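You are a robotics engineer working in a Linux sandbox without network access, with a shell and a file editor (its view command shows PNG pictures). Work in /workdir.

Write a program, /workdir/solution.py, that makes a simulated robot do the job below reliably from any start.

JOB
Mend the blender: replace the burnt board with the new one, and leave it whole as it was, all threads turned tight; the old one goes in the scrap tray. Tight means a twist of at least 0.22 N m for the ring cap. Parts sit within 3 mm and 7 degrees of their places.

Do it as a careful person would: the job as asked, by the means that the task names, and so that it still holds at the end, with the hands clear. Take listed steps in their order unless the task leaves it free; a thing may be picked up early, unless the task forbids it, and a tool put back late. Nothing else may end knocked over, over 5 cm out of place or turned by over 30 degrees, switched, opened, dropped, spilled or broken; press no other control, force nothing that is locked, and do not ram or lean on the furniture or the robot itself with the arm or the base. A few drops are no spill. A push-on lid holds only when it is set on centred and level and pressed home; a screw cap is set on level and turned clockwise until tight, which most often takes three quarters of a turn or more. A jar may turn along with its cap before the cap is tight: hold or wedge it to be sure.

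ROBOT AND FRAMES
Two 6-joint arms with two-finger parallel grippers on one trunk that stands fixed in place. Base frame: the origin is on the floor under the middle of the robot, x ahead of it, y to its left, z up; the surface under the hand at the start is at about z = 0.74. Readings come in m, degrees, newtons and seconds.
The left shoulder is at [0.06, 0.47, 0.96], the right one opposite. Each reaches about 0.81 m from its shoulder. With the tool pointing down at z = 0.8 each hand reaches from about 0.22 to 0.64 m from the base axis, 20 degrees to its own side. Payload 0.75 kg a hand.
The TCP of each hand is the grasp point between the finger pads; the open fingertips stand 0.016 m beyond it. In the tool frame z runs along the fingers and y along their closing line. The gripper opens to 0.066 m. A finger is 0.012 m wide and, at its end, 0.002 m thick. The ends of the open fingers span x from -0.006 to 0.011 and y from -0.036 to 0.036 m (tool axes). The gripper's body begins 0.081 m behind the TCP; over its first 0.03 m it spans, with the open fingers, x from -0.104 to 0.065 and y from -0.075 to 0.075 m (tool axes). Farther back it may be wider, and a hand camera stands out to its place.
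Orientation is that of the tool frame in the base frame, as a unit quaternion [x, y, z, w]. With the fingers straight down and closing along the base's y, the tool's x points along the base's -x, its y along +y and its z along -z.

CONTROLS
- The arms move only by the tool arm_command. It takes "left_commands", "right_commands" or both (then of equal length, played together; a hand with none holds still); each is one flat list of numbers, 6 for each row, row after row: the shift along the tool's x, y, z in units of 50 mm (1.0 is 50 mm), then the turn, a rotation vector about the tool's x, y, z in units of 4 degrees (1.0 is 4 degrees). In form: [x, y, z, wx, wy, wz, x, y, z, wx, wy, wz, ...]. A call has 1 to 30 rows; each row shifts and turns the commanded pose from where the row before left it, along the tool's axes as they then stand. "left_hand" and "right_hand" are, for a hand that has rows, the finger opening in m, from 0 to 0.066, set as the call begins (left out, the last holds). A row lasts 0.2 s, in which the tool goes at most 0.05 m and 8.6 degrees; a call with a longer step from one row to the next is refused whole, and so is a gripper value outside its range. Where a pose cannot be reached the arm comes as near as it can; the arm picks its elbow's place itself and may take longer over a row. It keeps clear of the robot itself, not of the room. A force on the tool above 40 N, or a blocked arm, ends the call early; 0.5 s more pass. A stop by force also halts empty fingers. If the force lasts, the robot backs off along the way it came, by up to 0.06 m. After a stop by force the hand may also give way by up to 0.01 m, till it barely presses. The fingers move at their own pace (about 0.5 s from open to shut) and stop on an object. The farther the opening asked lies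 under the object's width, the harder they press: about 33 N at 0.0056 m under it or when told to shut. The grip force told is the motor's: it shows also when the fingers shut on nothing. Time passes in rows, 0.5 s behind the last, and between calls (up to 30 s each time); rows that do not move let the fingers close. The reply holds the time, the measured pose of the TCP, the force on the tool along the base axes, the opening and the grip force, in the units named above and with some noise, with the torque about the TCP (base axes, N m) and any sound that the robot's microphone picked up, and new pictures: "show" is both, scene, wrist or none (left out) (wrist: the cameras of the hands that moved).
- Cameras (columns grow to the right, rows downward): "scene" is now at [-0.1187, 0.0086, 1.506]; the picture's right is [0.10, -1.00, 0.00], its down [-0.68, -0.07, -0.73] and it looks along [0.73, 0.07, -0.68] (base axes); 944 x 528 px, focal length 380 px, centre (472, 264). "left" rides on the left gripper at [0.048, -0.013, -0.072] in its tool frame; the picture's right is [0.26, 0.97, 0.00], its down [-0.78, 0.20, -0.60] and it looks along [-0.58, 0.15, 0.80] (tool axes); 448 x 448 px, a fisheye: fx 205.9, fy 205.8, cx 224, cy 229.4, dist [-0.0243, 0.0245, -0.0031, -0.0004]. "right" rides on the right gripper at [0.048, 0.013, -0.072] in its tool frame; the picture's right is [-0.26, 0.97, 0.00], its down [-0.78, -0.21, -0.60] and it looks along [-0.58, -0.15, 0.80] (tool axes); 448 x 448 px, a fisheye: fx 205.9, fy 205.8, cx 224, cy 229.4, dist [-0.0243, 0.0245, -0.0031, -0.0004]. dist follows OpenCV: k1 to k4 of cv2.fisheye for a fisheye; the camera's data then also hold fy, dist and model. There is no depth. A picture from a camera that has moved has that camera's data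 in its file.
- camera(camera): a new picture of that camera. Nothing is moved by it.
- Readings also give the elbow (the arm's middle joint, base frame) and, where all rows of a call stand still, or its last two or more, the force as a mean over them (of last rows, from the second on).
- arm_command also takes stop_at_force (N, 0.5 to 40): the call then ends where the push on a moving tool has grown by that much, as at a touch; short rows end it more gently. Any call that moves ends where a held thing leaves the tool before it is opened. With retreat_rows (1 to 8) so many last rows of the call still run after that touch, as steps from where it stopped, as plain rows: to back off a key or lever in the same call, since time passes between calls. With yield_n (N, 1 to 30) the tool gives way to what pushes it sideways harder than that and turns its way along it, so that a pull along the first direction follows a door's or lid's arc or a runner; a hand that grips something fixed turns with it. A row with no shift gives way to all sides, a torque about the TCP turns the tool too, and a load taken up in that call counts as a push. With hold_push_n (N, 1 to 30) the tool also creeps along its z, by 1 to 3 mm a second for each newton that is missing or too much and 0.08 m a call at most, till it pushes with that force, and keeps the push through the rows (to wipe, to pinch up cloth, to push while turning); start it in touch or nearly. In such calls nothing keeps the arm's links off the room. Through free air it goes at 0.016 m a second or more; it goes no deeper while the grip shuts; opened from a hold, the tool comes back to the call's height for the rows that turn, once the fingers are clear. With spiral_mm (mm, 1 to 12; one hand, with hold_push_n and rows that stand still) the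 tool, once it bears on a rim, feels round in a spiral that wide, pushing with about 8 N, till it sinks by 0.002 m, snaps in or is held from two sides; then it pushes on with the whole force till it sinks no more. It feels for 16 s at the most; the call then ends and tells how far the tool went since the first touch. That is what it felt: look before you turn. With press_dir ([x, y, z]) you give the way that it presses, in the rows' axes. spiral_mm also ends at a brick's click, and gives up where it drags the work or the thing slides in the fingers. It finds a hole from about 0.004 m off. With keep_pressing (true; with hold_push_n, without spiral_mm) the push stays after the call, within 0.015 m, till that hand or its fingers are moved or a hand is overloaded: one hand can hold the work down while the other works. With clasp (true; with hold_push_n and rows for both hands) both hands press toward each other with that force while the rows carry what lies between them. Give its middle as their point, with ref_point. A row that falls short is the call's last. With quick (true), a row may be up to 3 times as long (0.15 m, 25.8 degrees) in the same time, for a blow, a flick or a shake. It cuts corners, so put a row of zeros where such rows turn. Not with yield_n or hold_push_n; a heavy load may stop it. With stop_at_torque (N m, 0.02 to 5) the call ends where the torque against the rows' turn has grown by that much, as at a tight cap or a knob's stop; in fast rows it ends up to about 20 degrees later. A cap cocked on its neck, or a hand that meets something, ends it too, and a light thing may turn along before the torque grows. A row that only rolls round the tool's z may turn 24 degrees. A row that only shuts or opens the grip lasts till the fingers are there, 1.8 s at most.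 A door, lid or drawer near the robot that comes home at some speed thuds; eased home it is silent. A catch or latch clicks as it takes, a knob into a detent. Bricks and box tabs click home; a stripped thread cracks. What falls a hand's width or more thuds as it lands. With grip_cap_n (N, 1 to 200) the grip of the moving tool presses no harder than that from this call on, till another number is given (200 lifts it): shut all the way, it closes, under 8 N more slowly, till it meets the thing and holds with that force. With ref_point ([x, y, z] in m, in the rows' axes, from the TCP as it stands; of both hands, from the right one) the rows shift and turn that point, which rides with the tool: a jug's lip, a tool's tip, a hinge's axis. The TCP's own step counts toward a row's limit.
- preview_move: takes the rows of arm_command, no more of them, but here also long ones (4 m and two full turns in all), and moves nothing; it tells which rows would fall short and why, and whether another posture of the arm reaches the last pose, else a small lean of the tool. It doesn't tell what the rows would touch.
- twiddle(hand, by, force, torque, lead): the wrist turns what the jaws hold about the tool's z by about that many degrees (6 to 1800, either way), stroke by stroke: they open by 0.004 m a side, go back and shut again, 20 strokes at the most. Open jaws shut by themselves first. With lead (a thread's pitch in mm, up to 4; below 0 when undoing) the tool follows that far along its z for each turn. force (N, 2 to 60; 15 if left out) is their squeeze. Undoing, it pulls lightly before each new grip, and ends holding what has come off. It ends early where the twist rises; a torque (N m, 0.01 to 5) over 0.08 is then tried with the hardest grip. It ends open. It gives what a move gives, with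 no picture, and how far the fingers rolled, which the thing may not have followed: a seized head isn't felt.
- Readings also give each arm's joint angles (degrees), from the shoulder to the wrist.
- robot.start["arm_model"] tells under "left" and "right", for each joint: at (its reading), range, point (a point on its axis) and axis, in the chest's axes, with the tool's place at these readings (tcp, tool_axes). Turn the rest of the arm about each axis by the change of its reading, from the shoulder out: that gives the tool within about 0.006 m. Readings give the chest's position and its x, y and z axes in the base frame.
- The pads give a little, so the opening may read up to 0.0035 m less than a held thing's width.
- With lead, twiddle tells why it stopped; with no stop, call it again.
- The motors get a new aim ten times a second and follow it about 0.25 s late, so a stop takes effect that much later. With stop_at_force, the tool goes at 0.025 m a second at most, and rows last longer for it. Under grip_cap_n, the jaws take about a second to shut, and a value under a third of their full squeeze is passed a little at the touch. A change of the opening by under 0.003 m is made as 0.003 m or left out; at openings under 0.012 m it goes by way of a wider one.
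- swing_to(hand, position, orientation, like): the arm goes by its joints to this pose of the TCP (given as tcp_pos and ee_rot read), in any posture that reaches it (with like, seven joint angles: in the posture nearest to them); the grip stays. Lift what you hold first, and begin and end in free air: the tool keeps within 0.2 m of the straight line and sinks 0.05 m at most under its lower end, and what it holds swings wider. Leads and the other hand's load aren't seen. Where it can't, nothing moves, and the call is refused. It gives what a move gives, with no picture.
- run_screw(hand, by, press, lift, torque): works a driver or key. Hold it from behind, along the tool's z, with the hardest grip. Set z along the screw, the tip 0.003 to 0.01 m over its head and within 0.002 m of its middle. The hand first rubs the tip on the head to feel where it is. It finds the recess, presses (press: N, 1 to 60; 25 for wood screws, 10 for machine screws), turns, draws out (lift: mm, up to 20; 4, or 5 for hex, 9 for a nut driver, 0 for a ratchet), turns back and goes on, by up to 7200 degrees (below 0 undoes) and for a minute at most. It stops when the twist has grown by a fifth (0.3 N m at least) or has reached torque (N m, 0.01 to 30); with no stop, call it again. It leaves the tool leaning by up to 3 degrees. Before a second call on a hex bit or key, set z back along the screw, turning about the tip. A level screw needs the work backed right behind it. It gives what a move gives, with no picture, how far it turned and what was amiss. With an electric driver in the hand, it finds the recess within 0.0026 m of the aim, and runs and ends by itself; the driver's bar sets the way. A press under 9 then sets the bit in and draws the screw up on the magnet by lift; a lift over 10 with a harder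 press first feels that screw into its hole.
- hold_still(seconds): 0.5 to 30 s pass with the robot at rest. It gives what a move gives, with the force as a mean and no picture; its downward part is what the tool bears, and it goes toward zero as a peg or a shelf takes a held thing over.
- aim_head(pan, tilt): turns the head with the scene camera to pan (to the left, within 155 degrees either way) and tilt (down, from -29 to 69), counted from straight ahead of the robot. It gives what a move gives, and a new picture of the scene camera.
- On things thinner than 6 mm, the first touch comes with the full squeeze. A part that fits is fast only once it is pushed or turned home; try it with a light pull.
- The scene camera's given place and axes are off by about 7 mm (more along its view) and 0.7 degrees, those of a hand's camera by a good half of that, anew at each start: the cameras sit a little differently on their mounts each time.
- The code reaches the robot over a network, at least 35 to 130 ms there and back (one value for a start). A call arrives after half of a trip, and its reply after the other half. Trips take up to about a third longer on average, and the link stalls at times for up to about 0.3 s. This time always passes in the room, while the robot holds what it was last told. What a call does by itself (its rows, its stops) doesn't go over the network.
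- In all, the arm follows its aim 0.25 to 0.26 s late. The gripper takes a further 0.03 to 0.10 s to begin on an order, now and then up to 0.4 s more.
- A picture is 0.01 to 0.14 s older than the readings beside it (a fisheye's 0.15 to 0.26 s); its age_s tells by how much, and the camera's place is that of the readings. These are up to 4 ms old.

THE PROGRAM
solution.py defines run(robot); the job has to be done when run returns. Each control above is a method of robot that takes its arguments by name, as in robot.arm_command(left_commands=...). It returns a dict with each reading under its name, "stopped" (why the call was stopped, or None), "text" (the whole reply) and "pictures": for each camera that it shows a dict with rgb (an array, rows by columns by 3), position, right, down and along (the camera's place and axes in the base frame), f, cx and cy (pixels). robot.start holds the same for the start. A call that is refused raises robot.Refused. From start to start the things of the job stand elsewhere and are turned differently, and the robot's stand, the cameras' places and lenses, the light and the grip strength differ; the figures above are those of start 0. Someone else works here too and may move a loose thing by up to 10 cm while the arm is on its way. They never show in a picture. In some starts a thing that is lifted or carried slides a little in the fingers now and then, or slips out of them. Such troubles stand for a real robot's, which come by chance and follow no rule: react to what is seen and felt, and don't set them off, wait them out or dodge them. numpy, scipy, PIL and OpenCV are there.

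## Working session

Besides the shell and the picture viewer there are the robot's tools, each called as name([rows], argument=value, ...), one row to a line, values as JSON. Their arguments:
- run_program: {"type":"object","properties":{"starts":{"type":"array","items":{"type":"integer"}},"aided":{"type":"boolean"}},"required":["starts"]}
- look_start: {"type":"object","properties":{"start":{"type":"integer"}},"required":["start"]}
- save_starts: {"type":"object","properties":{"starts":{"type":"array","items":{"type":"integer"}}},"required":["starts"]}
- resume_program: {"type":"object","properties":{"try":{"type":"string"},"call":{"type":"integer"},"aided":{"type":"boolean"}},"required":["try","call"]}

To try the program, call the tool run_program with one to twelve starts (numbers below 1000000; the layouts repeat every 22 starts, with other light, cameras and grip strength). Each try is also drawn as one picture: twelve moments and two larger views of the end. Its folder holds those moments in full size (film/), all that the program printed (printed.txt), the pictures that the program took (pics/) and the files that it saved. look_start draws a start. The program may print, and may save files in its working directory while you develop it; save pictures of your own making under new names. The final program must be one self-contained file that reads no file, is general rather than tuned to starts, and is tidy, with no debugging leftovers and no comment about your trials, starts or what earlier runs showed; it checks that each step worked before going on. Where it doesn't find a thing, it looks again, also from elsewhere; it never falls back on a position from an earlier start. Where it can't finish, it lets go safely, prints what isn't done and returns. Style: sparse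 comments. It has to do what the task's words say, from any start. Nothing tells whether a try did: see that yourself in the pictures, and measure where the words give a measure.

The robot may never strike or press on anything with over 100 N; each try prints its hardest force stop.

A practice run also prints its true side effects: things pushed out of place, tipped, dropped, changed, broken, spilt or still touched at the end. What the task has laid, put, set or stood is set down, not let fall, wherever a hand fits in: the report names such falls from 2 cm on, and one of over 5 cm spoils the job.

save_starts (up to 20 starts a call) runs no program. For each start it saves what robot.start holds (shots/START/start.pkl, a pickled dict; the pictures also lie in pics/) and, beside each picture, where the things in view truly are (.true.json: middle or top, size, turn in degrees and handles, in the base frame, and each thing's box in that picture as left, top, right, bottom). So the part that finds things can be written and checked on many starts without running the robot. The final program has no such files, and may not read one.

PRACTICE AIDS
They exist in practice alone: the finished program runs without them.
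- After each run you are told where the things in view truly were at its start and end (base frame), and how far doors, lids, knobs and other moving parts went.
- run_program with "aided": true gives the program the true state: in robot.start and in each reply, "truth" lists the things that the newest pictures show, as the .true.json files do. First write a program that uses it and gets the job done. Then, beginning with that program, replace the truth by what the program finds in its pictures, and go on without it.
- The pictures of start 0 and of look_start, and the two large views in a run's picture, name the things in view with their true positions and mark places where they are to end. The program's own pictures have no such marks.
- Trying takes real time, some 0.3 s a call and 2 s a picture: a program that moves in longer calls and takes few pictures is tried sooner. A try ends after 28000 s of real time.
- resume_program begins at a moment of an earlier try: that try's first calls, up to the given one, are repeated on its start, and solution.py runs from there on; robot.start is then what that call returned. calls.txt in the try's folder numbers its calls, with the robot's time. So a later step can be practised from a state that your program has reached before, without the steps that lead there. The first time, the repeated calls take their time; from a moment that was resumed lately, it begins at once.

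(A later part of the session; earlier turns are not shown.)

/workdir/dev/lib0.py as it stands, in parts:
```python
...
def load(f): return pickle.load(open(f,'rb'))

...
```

View /tmp/a.png

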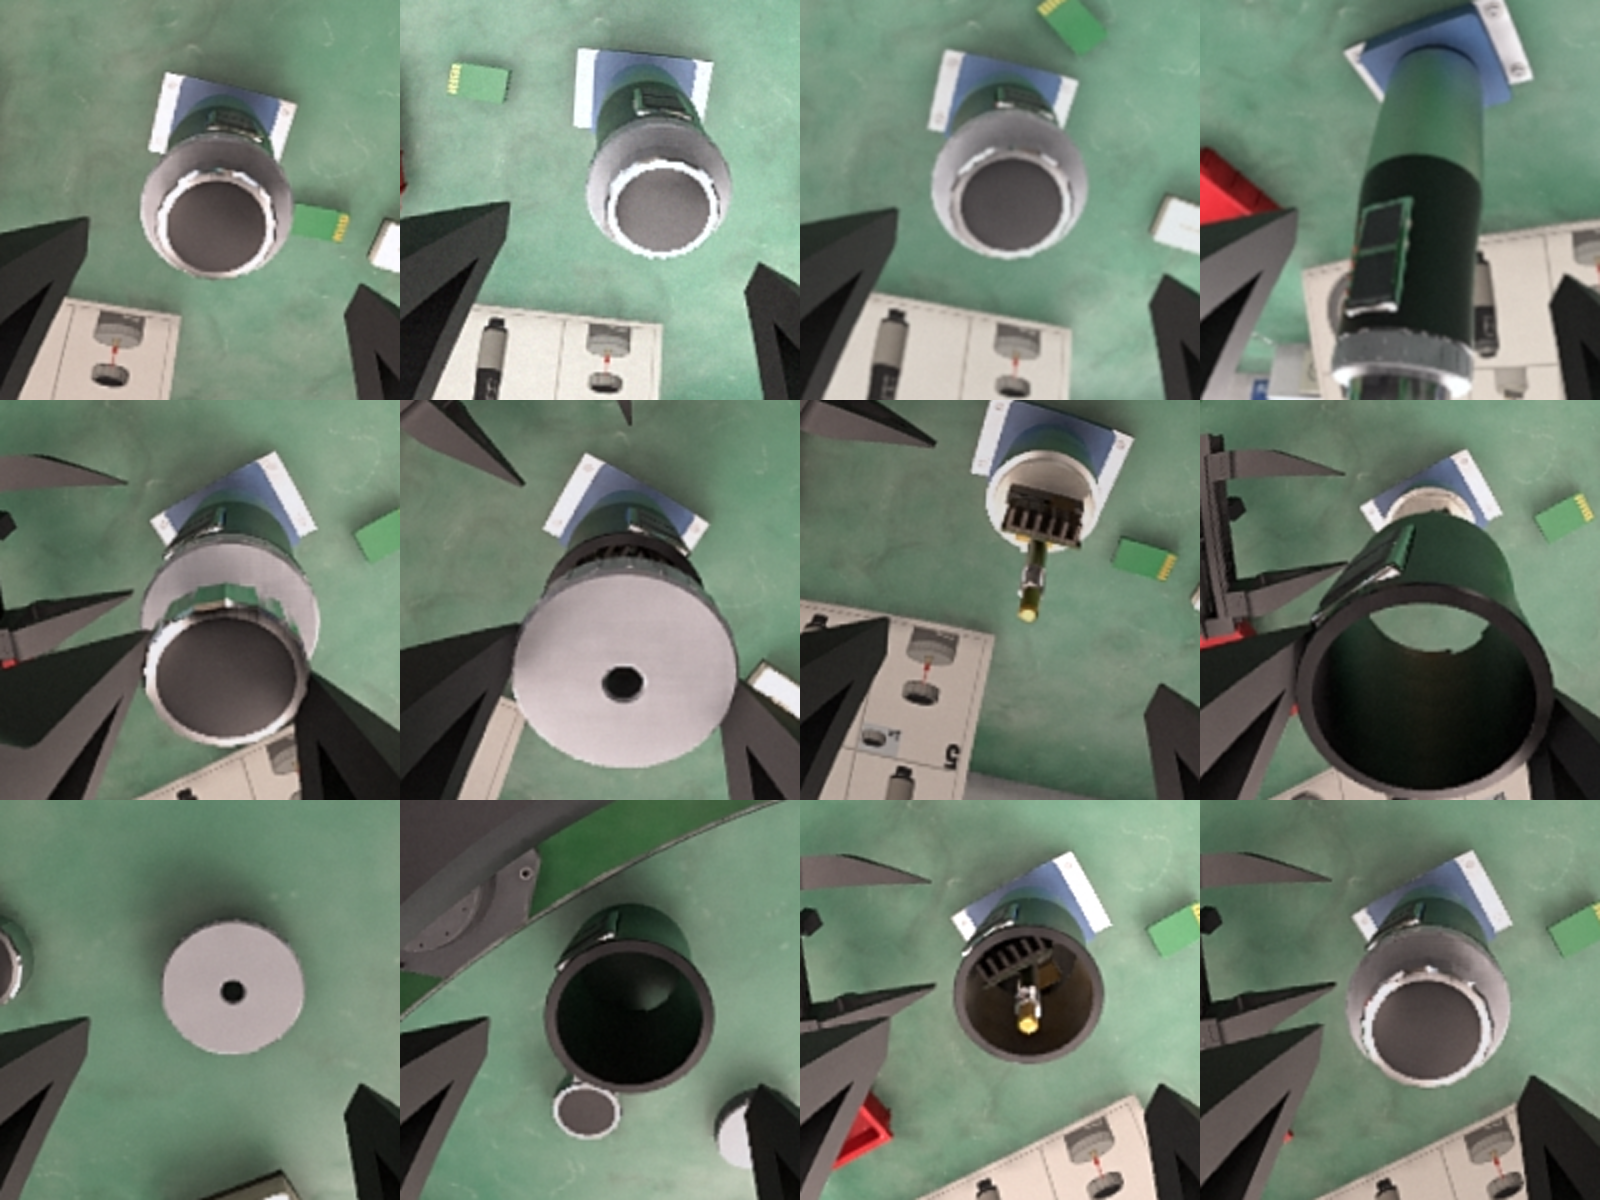

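```bash
cd /workdir; cat > src/10_geom.py <<'EOF'
"""Mends the blender: opens it, swaps the burnt board for the new one and closes it again.

Poses are pairs (position, axes) in the base frame, in metres; angles are degrees unless they are joint angles.
"""
from itertools import combinations, product

import cv2
import numpy as np
from scipy.optimize import least_squares
from scipy.spatial import ConvexHull
from scipy.spatial.transform import Rotation

EX, EY, EZ = np.eye(3)
FLAT = np.array([1.0, 1.0, 0.0])
DOWN = np.diag([-1.0, 1.0, -1.0])
TABLE = 0.74


class Trouble(Exception):
    """A step could not be done."""


def turn(vector):
    return Rotation.from_rotvec(vector).as_matrix()


def about(axis, degrees):
    return turn(np.asarray(axis) * np.radians(degrees))


def rotvec(R):
    return Rotation.from_matrix(R).as_rotvec()


def norm(v):
    return np.linalg.norm(v, axis=-1)


def unit(v):
    return v / (norm(v)[..., None] + 1e-12)


def bearing(v):
    return np.degrees(np.arctan2(v[1], v[0]))


def heading(degrees):
    return about(EZ, degrees)[:, 0]


def wrap(degrees, period=360):
    return (degrees + period / 2) % period - period / 2


def at_height(p, z):
    return np.array([p[0], p[1], z])


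def leaning(azimuth, lean, roll=0):
    """Tool axes with the fingers leaning from straight down toward the azimuth."""
    return about(EZ, azimuth) @ about(EY, -lean) @ DOWN @ about(EZ, roll)


def between(start, end, step, angle):
    """Poses on the straight way from one pose to another."""
    spin = rotvec(end[1] @ start[1].T)
    n = int(np.ceil(max(norm(end[0] - start[0]) / step, np.degrees(norm(spin)) / angle, 1)))
    return [(start[0] + (end[0] - start[0]) * t, turn(spin * t) @ start[1]) for t in np.arange(1, n + 1) / n]


def lattice(xs, ys, zs):
    return np.array(list(product(xs, ys, zs)), float)


def outside(planes, points):
    """How far the points lie outside a convex solid, at the least."""
    return (points @ planes[:, :3].T + planes[:, 3]).max(1)


EOF
cat > src/20_arm.py <<'EOF'
# Arm kinematics: joint places in the upright zero posture, from the shoulder.
SHOULDER = {"left": np.array([0.06, 0.47, 0.96]), "right": np.array([0.06, -0.47, 0.96])}
HANDED = {"left": -1.0, "right": 1.0}
ELBOW, FOREARM, HAND = np.array([0.0596, 0, 0.3]), 0.3, 0.1997
LINKS = np.array([[0, 0, 0], ELBOW, [0, 0, 0], [0, 0, FOREARM], [0, 0, 0], [0, 0, HAND]])
LIMITS = np.radians([[-172, -101, 14, -172, -102, -172], [172, 67, 175, 172, 123, 172]])
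EASY = np.radians([0, 0, 90, 0, 60, 0])
# Reading minus command while a joint moves in its positive and in its negative sense.
LAG = np.radians([[-0.15, 0.2, 0, -0.15, -0.25, -0.15], [0.15, 2.1, 0.65, 0.15, 0.35, 0.15]])

# Hand geometry in tool axes; a finger has its pad at y = 0.
FINGER = np.vstack([lattice((-0.002, 0.009), (0, 0.002), [0.0165]), lattice((-0.016, 0.018), (0, 0.02), [-0.025]),
                    lattice((-0.028, 0.023), (0, 0.044), (-0.045, -0.081))])
SOLIDS = [lattice((-0.104, 0.065), (-0.075, 0.075), (-0.081, -0.125)),
          lattice((0.03, 0.066), (-0.03, 0.03), (-0.062, -0.081)),
          lattice((-0.045, 0.045), (-0.045, 0.045), (-0.125, -0.23))]
FINGER_PLANES, *SOLID_PLANES = [ConvexHull(corners).equations for corners in [FINGER] + SOLIDS]
OPEN = 0.066


def fingers(width):
    return [(FINGER + EY * width / 2) * [1, side, 1] for side in (1, -1)]


def chain(side, q):
    """Tool position, tool axes, joint places and joint axes at the joint angles q."""
    p, R, places, axes = SHOULDER[side], np.eye(3), [], []
    for i, (angle, link) in enumerate(zip(q, LINKS)):
        c, s = np.cos(angle), np.sin(angle)
        places.append(p)
        if i in (0, 3, 5):
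            s *= HANDED[side]
            axes.append(R[:, 2] * HANDED[side])
            R = R @ [[c, -s, 0], [s, c, 0], [0, 0, 1]]
        else:
            axes.append(R[:, 1])
            R = R @ [[c, 0, s], [0, 1, 0], [-s, 0, c]]
        p = p + R @ link
    return p, R, np.array(places), np.array(axes)


def inverse(side, p, R):
    """The two sets of joint angles for a tool pose; none if it is out of reach."""
    wrist = p - HAND * R[:, 2] - SHOULDER[side]
    upper, skew = norm(ELBOW), np.arctan2(ELBOW[0], ELBOW[2])
    cosine = (wrist @ wrist - upper**2 - FOREARM**2) / (2 * upper * FOREARM)
    if abs(cosine) > 1:
        return np.zeros((0, 6))
    bend, pan = np.arccos(cosine), np.arctan2(wrist[1], wrist[0])
    rise = np.arctan2(norm(wrist[:2]), wrist[2]) - skew
    rise -= np.arctan2(FOREARM * np.sin(bend), upper + FOREARM * np.cos(bend))
    M = (turn(EZ * pan) @ turn(EY * (rise + bend + skew))).T @ R
    a, b, c = np.arctan2(M[1, 2], M[0, 2]), np.arccos(np.clip(M[2, 2], -1, 1)), np.arctan2(M[2, 1], -M[2, 0])
    s = HANDED[side]
    return np.array([[s * pan, rise, bend + skew, s * a, b, s * c],
                     [s * pan, rise, bend + skew, s * a + np.pi, -b, s * c + np.pi]])


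class Arm:
    """One arm, moved in calibrated coordinates with its joint friction made up for."""

    def __init__(self, robot, readings, side):
        self.robot, self.readings, self.side = robot, readings, side
        self.offset, self.shift = np.zeros(6), np.zeros(3)
        self.lag, self.sense = LAG.copy(), np.zeros(6)
        self.command = self.joints()
        self.heard = ""
        p, R = self.pose()
        lens = readings["pictures"][side]
        self.eye = (lens["position"] - p) @ R, R.T @ np.array([lens["right"], lens["down"], lens["along"]]).T

    def read(self, name):
        return self.readings[f"{self.side}_{name}"]

    def joints(self):
        q = np.radians(np.delete(self.read("joint angles"), 2))
        p, _, places, axes = chain(self.side, q)
        J = np.cross(axes, p - places)
        return q + J @ np.linalg.solve(J.T @ J + 0.03 * np.eye(3), self.read("tcp_pos") - p)

    def pose(self, q=None):
        p, R, _, _ = chain(self.side, (self.joints() if q is None else q) + self.offset)
        return p + self.shift, R

    def outward(self, p):
        return bearing(p - self.shift - SHOULDER[self.side])

    def solve(self, p, R, near=EASY):
        options = wrap(inverse(self.side, p - self.shift, R) - self.offset, 2 * np.pi)
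        options = options[((options > LIMITS[0]) & (options < LIMITS[1])).all(1)]
        return options[abs(options - near).sum(1).argmin()] if len(options) else None

    def reaches(self, p, R):
        """Whether the pose is in reach with some room to spare at every joint."""
        q = self.solve(p, R)
        return q is not None and (np.minimum(q - LIMITS[0], LIMITS[1] - q) > np.radians([5, 2, 12, 8, 5, 8])).all()

    def clearance(self, q, obstacles, width, load=None):
        """Least distance of hand and forearm from the obstacle points and, but for the fingers, from the table."""
        p, R, places, _ = chain(self.side, q + self.offset)
        local = (obstacles - p - self.shift) @ R
        gaps = [outside(FINGER_PLANES, np.c_[local[:, 0], abs(local[:, 1]) - width / 2, local[:, 2]])]
        gaps += [outside(planes, local) for planes in SOLID_PLANES + ([] if load is None else [load])]
        along = unit(places[4] - places[2])
        seen = obstacles - self.shift - places[2]
        gaps.append(norm(seen - np.clip(seen @ along, 0, FOREARM)[:, None] * along) - 0.04)
        return min(np.min(gaps, initial=1), p[2] + self.shift[2] + (np.vstack(SOLIDS) @ R[2]).min() - TABLE)

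    def send(self, commands, still=2, **options):
        """Plays joint commands as rows; returns why it was stopped, if it was."""
        rows, ends, last = [], [], self.command
        for q in commands:
            (p, R), (p1, R1) = chain(self.side, last)[:2], chain(self.side, q)[:2]
            spin = np.degrees(abs(q - last))
            n = int(np.ceil(max(norm(p1 - p) / 0.03, np.degrees(norm(rotvec(R.T @ R1))) / 7, spin.max() / 7, 1)))
            for end in np.linspace(last, q, n + 1)[1:]:
                p1, R1 = chain(self.side, end)[:2]
                row = np.r_[R.T @ (p1 - p) / 0.05, np.degrees(rotvec(R.T @ R1)) / 4]
                if norm(row[:3]) > 0.95 or norm(row[3:]) > 2.1:
                    return self.send(np.linspace(self.command, commands[0], 9)[1:] if len(commands) == 1 else
                                     [c for a, b in zip([self.command, *commands], commands) for c in ((a + b) / 2, b)],
                                     still, **options)
                rows.append(row)
                ends.append(end)
                p, R = p1, R1
            last = q
        rows += [np.zeros(6)] * still
        ends += [last] * still
        for i in range(0, len(rows), 30):
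            part = {f"{self.side}_commands": np.ravel(rows[i:i + 30]).tolist()}
            reply = self.robot.arm_command(**part, **options)
            self.readings.update(reply)
            self.heard += "".join(line for line in reply["text"].splitlines() if line.startswith("heard"))
            if reply["stopped"]:
                self.command = self.joints()
                return reply["stopped"]
            self.command = ends[i:i + 30][-1]
        return None

    def plan(self, poses):
        path = [self.joints()]
        for p, R in poses:
            q = self.solve(p, R, path[-1])
            if q is None or abs(q - path[-1]).max() > 1.5:
                raise Trouble(f"the {self.side} arm cannot reach {p.round(3)}")
            path.append(q)
        return path[1:]

    def track(self, path, **options):
        """Follows joint angles, leading each joint by its friction."""
        at, command, commands = self.joints(), self.command, []
        sense = np.zeros(6)
        for q in path:
            moving = np.sign(q - at) * (abs(q - at) > 6e-4)
            lead = np.where(moving > 0, self.lag[0], self.lag[1])
            if (moving * (moving - sense)).any():
                commands.append(np.where(moving != 0, at - 0.85 * lead - 0.15 * self.lag.mean(0), command))
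            at, sense = np.where(moving != 0, q, at), np.where(moving != 0, moving, sense)
            command = np.where(moving != 0, q - lead, command)
            commands.append(command)
        self.sense = sense
        return self.send(commands, **options)

    def line(self, p, R, step=0.02, angle=5, **options):
        return self.track(self.plan(between(self.pose(), (p, R), step, angle)), **options)

    def settle(self, p, R, within=0.0008, tries=5, step=0.02):
        """Goes to a pose through free air and corrects what is left, learning the friction."""
        for attempt in range(tries):
            if self.line(p, R, step):
                raise Trouble(f"the {self.side} arm met something on its way")
            lag = self.joints() - self.command
            for row, sense in enumerate((1, -1)):
                self.lag[row] += 0.7 * (self.sense == sense) * (lag - self.lag[row])
            self.lag = np.clip(np.sort(self.lag, axis=0), LAG - 0.02, LAG + 0.02)
            if norm(self.pose()[0] - p) < within:
                break

    def relax(self, **options):
        """Puts the command where no joint creeps."""
        self.send([self.joints() - self.lag.mean(0)], **options)

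    def swing(self, q):
        """Goes to the joint angles by the robot's own planning, after which the command is known exactly."""
        p, R = chain(self.side, q)[:2]
        like = np.insert(np.degrees(q), 2, 0).tolist()
        self.readings.update(self.robot.swing_to(
            hand=self.side, position=p.tolist(), orientation=Rotation.from_matrix(R).as_quat().tolist(), like=like))
        self.command = q

    def route(self, goal, obstacles, load=None):
        """Joint angles that lead to the goal clear of the obstacles, over raised postures if need be."""
        start, width = self.joints(), self.read("grip_width")

        def room(q):
            p, R = self.pose(q)
            return min(self.clearance(q, obstacles, width, load), p[2] + 0.05 * R[2, 2] - TABLE + 0.02)

        def raised(q, degrees):
            return np.clip(q - np.radians([0, degrees, 0, 0, 0, 0]), *LIMITS)

        need = min(0.025, room(start) - 0.004, room(goal) - 0.004)
        options = [[]] + [[raised(start, a), raised(goal, b)] for a, b in
                          sorted(product((0, 8, 16, 30), repeat=2), key=sum)[1:]]
        for vias in options:
            stops = [start, *vias, goal]
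            steps = [np.linspace(a, b, int(abs(b - a).max() / 0.04) + 2)[1:] for a, b in zip(stops, stops[1:])]
            if all(room(q) >= need for q in np.vstack(steps)):
                return stops[1:]
        return None

    def travel(self, p, R, obstacles, load=None):
        goal = self.solve(p, R)
        stops = None if goal is None else self.route(goal, obstacles, load)
        if stops is None:
            raise Trouble(f"the {self.side} arm finds no way to {p.round(3)}")
        if self.send([q - self.lag.mean(0) for q in stops]):
            raise Trouble(f"the {self.side} arm met something on its way")
        if abs(self.joints() - goal).max() > 0.15:
            self.swing(goal - self.lag.mean(0))

    def grip(self, width, force=200):
        self.send([], still=3, grip_cap_n=force, **{f"{self.side}_hand": float(width)})
        return self.read("grip_width")

    def look(self):
        self.relax(show="wrist")
        return Shot(self.readings["pictures"][self.side], self)


EOF
cat > src/30_sight.py <<'EOF'
class Shot:
    """A picture; one from a hand camera follows that arm's calibration."""

    def __init__(self, picture, arm=None):
        self.lens, self.arm = picture, arm
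        self.image = picture["rgb"].astype(np.float32)
        self.mask = np.ones(self.image.shape[:2], np.uint8)
        if arm:
            self.q, self.width = arm.joints(), arm.read("grip_width")
            self.cover_hand()

    def cover_hand(self):
        v, u = np.indices(self.mask.shape)
        self.mask = np.uint8((np.hypot(u - self.lens["cx"], v - self.lens["cy"]) < 220) & (v < 400))
        for corners in fingers(self.width):
            corners = np.maximum(corners, [-1, -1, -0.06])
            points = np.vstack([np.linspace(a, b, 6) for a, b in combinations(corners, 2)])
            uv = self.pixels((points - self.arm.eye[0]) @ self.arm.eye[1])
            cv2.fillConvexPoly(self.mask, cv2.convexHull(np.int32(uv.round())), 0)
        self.mask = cv2.erode(self.mask, np.ones((5, 5)))

    def camera(self):
        if not self.arm:
            return np.array(self.lens["position"]), np.array([self.lens[k] for k in ("right", "down", "along")]).T
        p, R = self.arm.pose(self.q)
        return p + R @ self.arm.eye[0], R @ self.arm.eye[1]

    def bend(self, angle):
        return angle * np.polyval(np.r_[self.lens["dist"][::-1], 1], angle**2) if self.arm else np.tan(angle)

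    def pixels(self, local):
        off = np.hypot(local[..., 0], local[..., 1]) + 1e-12
        scale = self.lens["f"] * self.bend(np.minimum(np.arctan2(off, local[..., 2]), 1.5)) / off
        return local[..., :2] * scale[..., None] + [self.lens["cx"], self.lens["cy"]]

    def rays(self, uv):
        flat, angles = (uv - [self.lens["cx"], self.lens["cy"]]) / self.lens["f"], np.linspace(0, 1.4, 500)
        angle = np.interp(norm(flat), self.bend(angles), angles)
        return np.c_[unit(flat) * np.sin(angle)[:, None], np.cos(angle)]

    def project(self, points):
        c, C = self.camera()
        return self.pixels((points - c) @ C)

    def sample(self, uv, image=None):
        return cv2.remap(self.image if image is None else image, np.float32(uv), None, cv2.INTER_LINEAR)

    def shows(self, uv):
        return self.sample(uv.reshape(len(uv), -1, 2), self.mask).reshape(uv.shape[:-1]) > 0


EOF
cat > src/50_job.py <<'EOF'
def tour(arm, count, low):
    """Varied poses that look down on the arm's side of the table, from above all things or from near."""
    for k in range(count):
        a, b, c, d, e = (k * np.sqrt([2, 3, 5, 7, 11]) + 0.5) % 1
        azimuth = HANDED[arm.side] * (55 * a - 5)
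        sight = leaning(azimuth + 360 * c, 28 * d, 0)[:, 2]
        spin = about(sight, 240 * e - 120)
        R = spin @ turn(np.cross(-EZ, sight)) @ leaning(azimuth, -15 + 20 * b)
        height = 0.83 + 0.08 * d if low else 1.05 + 0.04 * d
        yield at_height(SHOULDER[arm.side] + heading(azimuth) * (0.3 + 0.25 * b), height), R


EOF
cat > dev/core.py <<'EOF'
import os,glob,pickle,sys,time
for f in sorted(glob.glob('/workdir/src/*.py')): exec(compile(open(f).read(),f,'exec'))
np.set_printoptions(precision=4, suppress=True, linewidth=200)
COUNT=[0];TAG=['']
_look=Arm.look
def dump(shot,readings,tag):
    a=shot.arm
    d=dict(pic=shot.lens,cam=a.side if a else 'scene',tag=tag,truth=readings.get('truth'),read={k:v for k,v in readings.items() if k not in('pictures','text','truth')},cal=a and (a.offset.copy(),a.shift.copy(),a.eye))
    pickle.dump(d,open(f'p{COUNT[0]:03d}_{d["cam"]}_{tag}.pkl','wb'));shot.name=COUNT[0];COUNT[0]+=1
def look(self):
    s=_look(self);dump(s,self.readings,TAG[0] or sys._getframe(1).f_code.co_name.strip('<>'));return s
Arm.look=look
def truth(r,name):
    for t in r.get('truth') or []:
        if t['name']==name and 'centre' in t: return t
def loadshots(pats,arms=None,cal=False):
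    """shots from saved pictures; arms are shared per side"""
    arms={} if arms is None else arms;out=[]
    for pat in [pats] if isinstance(pats,str) else pats:
        for f in sorted(glob.glob(pat)):
            d=pickle.load(open(f,'rb'));h=d['cam'];a=None
            if h!='scene':
                r=dict(d['read'],pictures={h:d['pic']})
                if h not in arms: arms[h]=Arm(None,r,h)
                a=arms[h];a.readings=r
                if cal: a.offset,a.shift,a.eye=d['cal']
            s=Shot(d['pic'],a);s.truth=d['truth'];s.name=f;out.append(s)
    return out
EOF
cat > solution.py <<'EOF'
import sys; sys.path.insert(0,'/workdir/dev')
from core import *
def run(robot):
    r=dict(robot.start);arms={h:Arm(robot,r,h) for h in('left','right')}
    home={h:a.solve(at_height(SHOULDER[h]+heading(-HANDED[h]*15)*.28,1.08),leaning(-HANDED[h]*15,0)) for h,a in arms.items()}
    for h,a in arms.items(): a.swing(home[h])
    r.update(robot.aim_head(pan=8,tilt=50));dump(Shot(r['pictures']['scene']),r,'all')
    B=np.array(truth(r,'top knob')['centre'])
    obs=np.vstack([lattice([B[0]-.04,B[0],B[0]+.04],[B[1]-.04,B[1],B[1]+.04],np.arange(.75,.98,.02)),lattice([B[0]+.12,B[0]+.2],np.arange(-.5,.1,.02)+B[1],np.arange(.75,.98,.02))])
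    for h,a in arms.items():
        for low,n in((False,14),(True,14)):
            TAG[0]='low' if low else 'high'
            for k,(p,R) in enumerate(tour(a,n,low)):
                if not a.reaches(p,R) or a.clearance(a.solve(p,R),obs,OPEN)<.04: print(h,low,k,'skip',a.reaches(p,R));continue
                a.grip((.066,.03)[k%2])
                try: a.travel(p,R,obs)
                except Trouble as e: print(e);continue
                a.look();print(h,low,k,np.degrees(a.joints()).round(),np.degrees(a.joints()-a.solve(p,R)).round(1))
        a.travel(*a.pose(home[h]),obs)
EOF
```

```text
(no output)
```

run_program(starts=[0,4,7,17], aided=true)

```text
start 0: the program ran to its end; ended at 270 s after 113 calls; force stops 0; side effects: none; picture: runs/030_start0/film.png
truly, at the start (base frame, m): new board middle [0.519, -0.025, 0.744], turned 36.0 degrees; handle shell middle [0.42, 0.07, 0.903], turned -90.0 degrees; ring cap middle [0.42, 0.07, 0.947], turned -90.0 degrees; top knob middle [0.42, 0.07, 0.96], turned -90.0 degrees; scrap tray top [0.46, -0.23, 0.744], turned -90.0 degrees; blender body middle [0.42, 0.07, 0.854], turned -90.0 degrees; scrap tray middle [0.46, -0.23, 0.757], turned -90.0 degrees
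truly, at the end (base frame, m): new board middle [0.519, -0.025, 0.744], turned 36.0 degrees; handle shell middle [0.42, 0.07, 0.903], turned -90.0 degrees; ring cap middle [0.42, 0.07, 0.947], turned -90.0 degrees; top knob middle [0.42, 0.07, 0.96], turned -90.0 degrees; scrap tray top [0.46, -0.23, 0.744], turned -90.0 degrees
  22.  82. -48.] [-0.1 -1.1  0.9 -0.8 -0.1  0.2]
left False 11 [   5.    7.   82.  -15.   78. -107.] [-0.   1.3 -0.9  0.2  0.   0. ]
left False 12 [ 20.   8.  80.   1. 101.  48.] [-0.2 -1.   0.5 -0.1 -0.3 -0.3]
left False 13 skip False
left True 0 skip True
left True 1 skip True
left True 2 [13. 26. 86.  0. 45. 89.] [ 0.1 -1.1  0.1  0.  -0.1 -0.1]
left True 3 skip True
left True 4 [  7.  26. 100.  -7.  60. -57.] [ 0.2  1.1 -0.4  0.1 -0.2  0.3]
left True 5 [ 11.  15. 111.  28.  72.  73.] [-0.   0.8 -0.5 -0.1 -0.2  0.2]
left True 6 skip True
left True 7 [ 18.  30.  91.  -3.  60. -49.] [-0.1 -0.8  0.3 -0.2  0.4  0.3]
left True 8 skip True
left True 9 [  0.  19. 110.  12.  70.  22.] [ 0.   1.1 -0.8 -0.1 -0.  -0.4]
left True 10 [ 21.  23.  91.  28.  53. -63.] [-0.  -1.   0.6 -0.4  0.3  0.3]
left True 11 [  5.  16. 108. -21.  44. -95.] [-0.2  0.7  0.1  0.6 -0.1 -0.5]
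left True 12 [ 20.  19. 105.   1.  64.  48.] [ 0.  -0.9  0.1 -0.2  0.2  0.2]
left True 13 skip True
right False 0 skip False
right False 1 [41.  1. 89.  6. 93. 72.] [-0.6 -0.8  0.3 -0.1  0.2 -0.6]
right False 2 [ 13.  22.  57.  -0.  79. -89.] [ 0.  -1.   0.6 -0.1  0.3 -0.1]
right False 3 [ 31.  22.  57.  11.  98. -15.] [-0.1 -0.8  0.3 -0.6 -0.3 -0.3]
right False 4 [ 1. 14. 74.  6. 97. 62.] [ 0.2  1.2 -0.5 -0.1 -0.2 -0. ]
right False 5 [ 42.   4.  88. -28. 103. -89.] [ 0.1  0.5 -0.1  0.  -0.2  0.2]
right False 6 [ 51.  26.  52.  -4.  90. -23.] [-0.1 -0.6  0.2 -0.1  0.5 -0.3]
right False 7 [16. 22. 63.  2. 97. 51.] [-0.   1.3 -0.8  0.1  0.  -0.4]
right False 8 [  37.   15.   69.    5.  108. -114.] [-0.2  0.9 -0.5 -0.  -0.1  0.2]
right False 9 [ 15.   5.  86. -12. 107. -31.] [ 0.1  0.6 -0.5  0.1  0.3 -0.2]
right False 10 [ 39.  18.  64. -22.  83.  48.] [-0.4 -0.8  0.   0.7  0.7 -0.6]
right False 11 [ -9.   6.  83.  15.  78. 107.] [-0.1  0.7 -0.2 -0.4  0.3 -0.1]
right False 12 [ 21.   8.  80.  -1. 101. -48.] [-0.2 -1.   0.3  0.1 -0.2  0.1]
right False 13 skip False
right True 0 skip True
right True 1 [ 42.  15. 114.   8.  54.  68.] [-0.2 -1.  -0.6  0.4  0.5 -0.4]
right True 2 skip True
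right True 3 skip True
right True 4 skip True
right True 5 [ 42.  15. 112. -28.  72. -73.] [ 0.   0.2  0.1  0.7  0.2 -0.1]
right True 6 skip True
right True 7 skip True
right True 8 [  38.   20.   97.    5.   74. -116.] [ 0.2 -1.1  0.3 -0.1  0.1  0.3]
right True 9 skip True
right True 10 skip True
right True 11 skip True
right True 12 skip True
right True 13 [ 45.  20. 100.  -2.  94.  32.] [-0.2 -0.8 -0.5  0.3 -0.2 -0.3]

start 4: the program ran to its end; ended at 309 s after 131 calls; force stops 0; side effects: none; picture: runs/030_start4/film.png
truly, at the start (base frame, m): new board middle [0.637, 0.351, 0.75], turned -114.0 degrees; handle shell middle [0.52, 0.17, 0.903], turned -90.0 degrees; ring cap middle [0.52, 0.17, 0.947], turned -90.0 degrees; top knob middle [0.52, 0.17, 0.96], turned -90.0 degrees; scrap tray top [0.56, -0.13, 0.744], turned -90.0 degrees; blender body middle [0.52, 0.17, 0.854], turned -90.0 degrees
truly, at the end (base frame, m): new board middle [0.637, 0.351, 0.75], turned -114.0 degrees; handle shell middle [0.52, 0.17, 0.903], turned -90.0 degrees; ring cap middle [0.52, 0.17, 0.947], turned -90.0 degrees; top knob middle [0.52, 0.17, 0.96], turned -90.0 degrees; scrap tray top [0.56, -0.13, 0.744], turned -90.0 degrees
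0.2  0.2]
left True 2 skip True
left True 3 skip True
left True 4 [  7.  24. 101.  -7.  60. -57.] [ 0.1 -1.2  0.1 -0.  -0.  -0. ]
left True 5 [ 11.  15. 111.  28.  72.  72.] [-0.3  0.9 -0.2 -0.1 -0.4 -0.6]
left True 6 skip True
left True 7 skip True
left True 8 skip True
left True 9 [  1.  17. 111.  12.  71.  23.] [ 0.5 -0.7  0.1  0.2  0.   0.5]
left True 10 skip True
left True 11 [  5.  17. 108. -22.  44. -94.] [0.1 1.  0.2 0.1 0.4 0.2]
left True 12 [ 20.  20. 105.   1.  64.  47.] [-0.1 -0.7 -0.1  0.1  0.1 -0.4]
left True 13 [ 42.  20. 100.   2.  94. -32.] [ 0.1 -0.7 -0.8 -0.2  0.1  0.2]
right False 0 skip False
right False 1 [42.  0. 90.  6. 92. 73.] [-0.2 -1.3  0.8  0.1  0.  -0.3]
right False 2 [ 13.  22.  58.  -0.  79. -89.] [ 0.1 -1.4  1.2 -0.2  0.  -0.1]
right False 3 [ 31.  22.  58.  11.  98. -15.] [ 0.2 -0.9  0.4 -0.5 -0.2 -0.1]
right False 4 [ 1. 14. 74.  6. 98. 61.] [ 0.2  1.3 -0.4  0.1 -0.  -0.5]
right False 5 [ 42.   4.  88. -27. 102. -89.] [-0.3  0.8 -0.1  0.2 -0.8  0.1]
right False 6 [ 51.  26.  52.  -4.  90. -23.] [ 0.3 -0.9  0.4 -0.1  0.3  0. ]
right False 7 [16. 22. 62.  2. 98. 51.] [ 0.2  1.6 -1.2 -0.1  0.4 -0.3]
right False 8 [  37.   15.   69.    4.  108. -114.] [-0.   0.9  0.1 -0.5 -0.5  0.1]
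right False 9 [ 15.   5.  86. -12. 107. -31.] [ 0.6  0.9 -0.5  0.  -0.  -0.1]
right False 10 [ 39.  17.  66. -23.  82.  48.] [-0.3 -2.   2.4  0.4 -0.7 -0.5]
right False 11 [ -8.   6.  82.  15.  78. 107.] [ 0.2  0.9 -0.5 -0.4  0.3 -0.2]
right False 12 [ 21.   8.  80.  -1. 101. -48.] [-0.2 -1.1  0.5 -0.2 -0.2 -0.1]
right False 13 skip False
right True 0 skip True
right True 1 [ 42.  15. 114.   7.  54.  68.] [ 0.1 -1.1 -0.6 -0.1  0.5  0. ]
right True 2 skip True
right True 3 [ 31.  28.  87.  13.  63. -23.] [ 0.1 -0.9  0.5 -0.3 -0.2  0. ]
right True 4 [  1.  26. 100.   7.  60.  57.] [ 0.4  1.3 -0.2 -0.  -0.1 -0.4]
right True 5 [ 42.  15. 111. -28.  71. -72.] [-0.1  1.  -0.4  0.1 -0.7  0.2]
right True 6 [ 51.  31.  83.  -6.  54. -20.] [-0.1 -1.2  0.5 -0.2  0.5 -0.1]
right True 7 skip True
right True 8 [  38.   22.   96.    4.   74. -116.] [ 0.3  1.  -0.5 -0.6  0.   0.6]
right True 9 [ 15.  19. 110. -12.  71. -23.] [ 0.2  1.1 -0.9  0.1  0.4 -0.4]
right True 10 [ 39.  23.  91. -29.  53.  63.] [-0.2 -1.   0.6  0.4  0.2 -0.3]
right True 11 [ -9.  17. 108.  22.  44.  94.] [ 0.1  1.1 -0.5 -0.1  0.2 -0.4]
right True 12 [ 21.  20. 105.  -1.  64. -48.] [-0.1 -0.6 -0.2 -0.1  0.2  0.1]
right True 13 [ 45.  20. 101.  -2.  93.  32.] [-0.2 -0.9  0.5 -0.2 -0.5 -0.4]

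start 7: the program ran to its end; ended at 279 s after 114 calls; force stops 0; side effects: none; picture: runs/030_start7/film.png
truly, at the start (base frame, m): new board middle [0.534, 0.157, 0.744], turned -180.0 degrees; handle shell middle [0.42, 0.12, 0.903], turned -90.0 degrees; ring cap middle [0.42, 0.12, 0.947], turned -90.0 degrees; top knob middle [0.42, 0.12, 0.96], turned -90.0 degrees; scrap tray top [0.46, -0.18, 0.744], turned -90.0 degrees; blender body middle [0.42, 0.12, 0.854], turned -90.0 degrees; scrap tray middle [0.46, -0.18, 0.757], turned -90.0 degrees; board block middle [0.48, 0.32, 0.748], turned -90.0 degrees
truly, at the end (base frame, m): new board middle [0.534, 0.157, 0.744], turned -180.0 degrees; handle shell middle [0.42, 0.12, 0.903], turned -90.0 degrees; ring cap middle [0.42, 0.12, 0.947], turned -90.0 degrees; top knob middle [0.42, 0.12, 0.96], turned -90.0 degrees; scrap tray top [0.46, -0.18, 0.744], turned -90.0 degrees; board block middle [0.48, 0.32, 0.748], turned -90.0 degrees
  23.  84. -48.] [-0.3 -0.7 -0.7 -0.2  1.1  0.2]
left False 11 [   5.    6.   82.  -15.   78. -108.] [-0.   1.  -0.5  0.5  0.3 -0.2]
left False 12 [ 20.   8.  79.   1. 102.  48.] [-0.2 -0.8 -0.5 -0.2  0.6 -0.5]
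left False 13 skip False
left True 0 skip True
left True 1 skip True
left True 2 [13. 27. 86.  0. 45. 88.] [-0.  -0.9 -0.3  0.1  0.3 -0.4]
left True 3 skip True
left True 4 [  7.  26. 100.  -7.  60. -57.] [ 0.1  1.2 -0.6  0.1 -0.   0.3]
left True 5 [ 11.  15. 111.  28.  72.  73.] [-0.2  1.  -0.7 -0.6 -0.2  0. ]
left True 6 skip True
left True 7 skip True
left True 8 skip True
left True 9 [  1.  17. 111.  12.  71.  23.] [ 0.1 -1.1 -0.3 -0.3  0.7  0.4]
left True 10 skip True
left True 11 [  5.  17. 108. -22.  45. -94.] [-0.   0.8 -0.2  0.1  0.9  0. ]
left True 12 [ 20.  19. 105.   1.  65.  47.] [-0.2 -0.8 -0.4 -0.   0.7 -0.3]
left True 13 skip True
right False 0 skip False
right False 1 [42.  1. 90.  6. 93. 72.] [-0.3 -1.2  0.5 -0.2  0.2 -0.7]
right False 2 [ 13.  22.  57.  -0.  79. -89.] [ 0.2 -1.1  0.7 -0.2  0.2  0.1]
right False 3 [ 31.  22.  57.  11.  98. -15.] [-0.  -1.1  0.1 -0.6 -0.3 -0.2]
right False 4 [ 1. 14. 75.  7. 97. 61.] [ 0.2  1.  -0.2  0.2 -0.2 -0.3]
right False 5 [ 42.   4.  88. -27. 103. -89.] [-0.1  0.8 -0.4  0.5 -0.2  0. ]
right False 6 [ 51.  26.  52.  -5.  91. -24.] [-0.1 -0.6  0.  -0.2  0.7 -0.6]
right False 7 [16. 22. 63.  2. 97. 51.] [ 0.   1.3 -0.5 -0.1 -0.3 -0.4]
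right False 8 [  37.   15.   69.    5.  107. -114.] [-0.1  0.9 -0.2 -0.1 -0.6  0.2]
right False 9 [ 15.   5.  86. -12. 107. -31.] [ 0.4  0.7 -0.4  0.   0.1 -0.2]
right False 10 [ 39.  18.  64. -23.  83.  48.] [-0.  -0.7  0.1  0.3  0.7 -0.2]
right False 11 [ -9.   6.  82.  15.  78. 107.] [ 0.1  1.  -0.5 -0.2  0.2 -0.1]
right False 12 [ 21.   8.  80.  -1. 101. -48.] [-0.1 -1.   0.5  0.2 -0.2  0.2]
right False 13 skip False
right True 0 skip True
right True 1 [ 42.  15. 114.   7.  54.  68.] [-0.1 -1.  -0.5  0.1  0.4 -0.2]
right True 2 skip True
right True 3 skip True
right True 4 skip True
right True 5 [ 42.  15. 112. -28.  72. -72.] [ 0.1  0.1  0.4  0.3 -0.3  0.2]
right True 6 [ 51.  31.  83.  -5.  54. -20.] [-0.1 -1.1  0.7 -0.1 -0.  -0.3]
right True 7 skip True
right True 8 [  38.   22.   97.    4.   73. -116.] [ 0.3  1.1 -0.4 -0.3 -0.4  0.3]
right True 9 skip True
right True 10 skip True
right True 11 [ -9.  15. 108.  22.  44.  94.] [-0.2 -1.2 -0.2 -0.1  0.3 -0. ]
right True 12 skip True
right True 13 [ 45.  19. 101.  -2.  94.  32.] [ 0.1 -1.4  0.6  0.2 -0.2  0.1]

start 17: the program ran to its end; ended at 230 s after 98 calls; force stops 0; side effects: none; picture: runs/030_start17/film.png
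truly, at the start (base frame, m): new board middle [0.364, -0.015, 0.744], turned 169.0 degrees; handle shell middle [0.37, 0.12, 0.903], turned -90.0 degrees; ring cap middle [0.37, 0.12, 0.947], turned -90.0 degrees; top knob middle [0.37, 0.12, 0.96], turned -90.0 degrees; scrap tray top [0.41, -0.18, 0.744], turned -90.0 degrees; blender body middle [0.37, 0.12, 0.854], turned -90.0 degrees; scrap tray middle [0.41, -0.18, 0.757], turned -90.0 degrees; board block middle [0.43, 0.32, 0.748], turned -90.0 degrees
truly, at the end (base frame, m): new board middle [0.364, -0.015, 0.744], turned 169.0 degrees; handle shell middle [0.37, 0.12, 0.903], turned -90.0 degrees; ring cap middle [0.37, 0.12, 0.947], turned -90.0 degrees; top knob middle [0.37, 0.12, 0.96], turned -90.0 degrees; scrap tray top [0.41, -0.18, 0.744], turned -90.0 degrees; board block middle [0.43, 0.32, 0.748], turned -90.0 degrees
  0.2  0.2  0.6 -0.1]
left False 7 [ 18.  22.  63.  -2.  97. -51.] [-0.1  1.3 -0.4  0.2  0.1 -0.1]
left False 8 [ 42.  15.  69.  -5. 108. 114.] [-0.2  1.4 -0.8  0.2  0.2 -0.4]
left False 9 [  1.   5.  86.  12. 107.  31.] [ 0.3  0.9 -0.7 -0.2  0.3  0.3]
left False 10 [ 22.  18.  64.  22.  83. -48.] [ 0.1 -0.9  0.6 -0.7  0.1  0.6]
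left False 11 [   5.    7.   83.  -15.   78. -107.] [ 0.5  1.2 -0.4  0.   0.2  0.5]
left False 12 [ 20.   8.  80.   1. 101.  48.] [-0.1 -1.1  0.6 -0.2 -0.2 -0.4]
left False 13 skip False
left True 0 skip True
left True 1 skip True
left True 2 [13. 27. 86.  0. 45. 88.] [ 0.2 -0.9 -0.3  0.2  0.4 -0.2]
left True 3 skip True
left True 4 [  7.  26. 100.  -7.  60. -57.] [ 0.   1.  -0.1  0.2 -0.4 -0. ]
left True 5 [ 11.  15. 111.  28.  72.  72.] [-0.1  0.9 -0.5 -0.  -0.1 -0.5]
left True 6 skip True
left True 7 skip True
left True 8 skip True
left True 9 [  1.  16. 111.  12.  70.  23.] [ 0.3 -1.3 -0.  -0.  -0.2  0.4]
left True 10 skip True
left True 11 [  5.  16. 108. -22.  45. -94.] [0.1 0.6 0.1 0.2 0.5 0.3]
left True 12 [ 20.  19. 105.   1.  64.  48.] [-0.1 -1.1  0.3 -0.3 -0.  -0. ]
left True 13 skip True
right False 0 skip False
right False 1 [42.  1. 89.  6. 92. 73.] [ 0.1 -0.8  0.  -0.   0.  -0.2]
right False 2 [ 13.  22.  57.  -0.  79. -88.] [ 0.3 -0.7  0.1 -0.3  0.8  0.3]
right False 3 [ 31.  23.  57.  12.  98. -15.] [-0.2 -0.6 -0.4 -0.3  0.  -0.2]
right False 4 [ 1. 14. 74.  6. 98. 61.] [ 0.1  0.8 -0.4  0.1  0.1 -0.2]
right False 5 [ 42.   4.  87. -27. 103. -89.] [-0.1  0.8 -0.6  0.3 -0.2  0.2]
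right False 6 [ 51.  26.  51.  -4.  91. -23.] [-0.2 -0.5 -0.3 -0.1  0.9 -0.4]
right False 7 [16. 22. 63.  2. 97. 51.] [-0.1  1.4 -0.7 -0.   0.  -0.4]
right False 8 [  37.   15.   69.    5.  108. -114.] [-0.1  0.9 -0.5 -0.2 -0.1 -0.2]
right False 9 [ 15.   5.  86. -12. 107. -31.] [ 0.1  0.6 -0.4  0.1  0.2 -0.4]
right False 10 [ 39.  18.  64. -22.  83.  48.] [-0.2 -0.4 -0.3  0.5  0.6 -0.7]
right False 11 [ -8.   6.  82.  15.  78. 108.] [ 0.3  0.9 -0.7 -0.3  0.3  0.2]
right False 12 [ 21.   8.  79.  -1. 102. -48.] [-0.2 -0.6 -0.3  0.1  0.5  0.1]
right False 13 skip False
right True 0 skip True
right True 1 skip True
right True 2 skip True
right True 3 skip True
right True 4 skip True
right True 5 skip True
right True 6 skip True
right True 7 skip True
right True 8 skip True
right True 9 skip True
right True 10 skip True
right True 11 skip True
right True 12 skip True
right True 13 [ 45.  19. 100.  -2.  94.  32.] [-0.2 -1.3 -0.2 -0.   0.2 -0.2]
```

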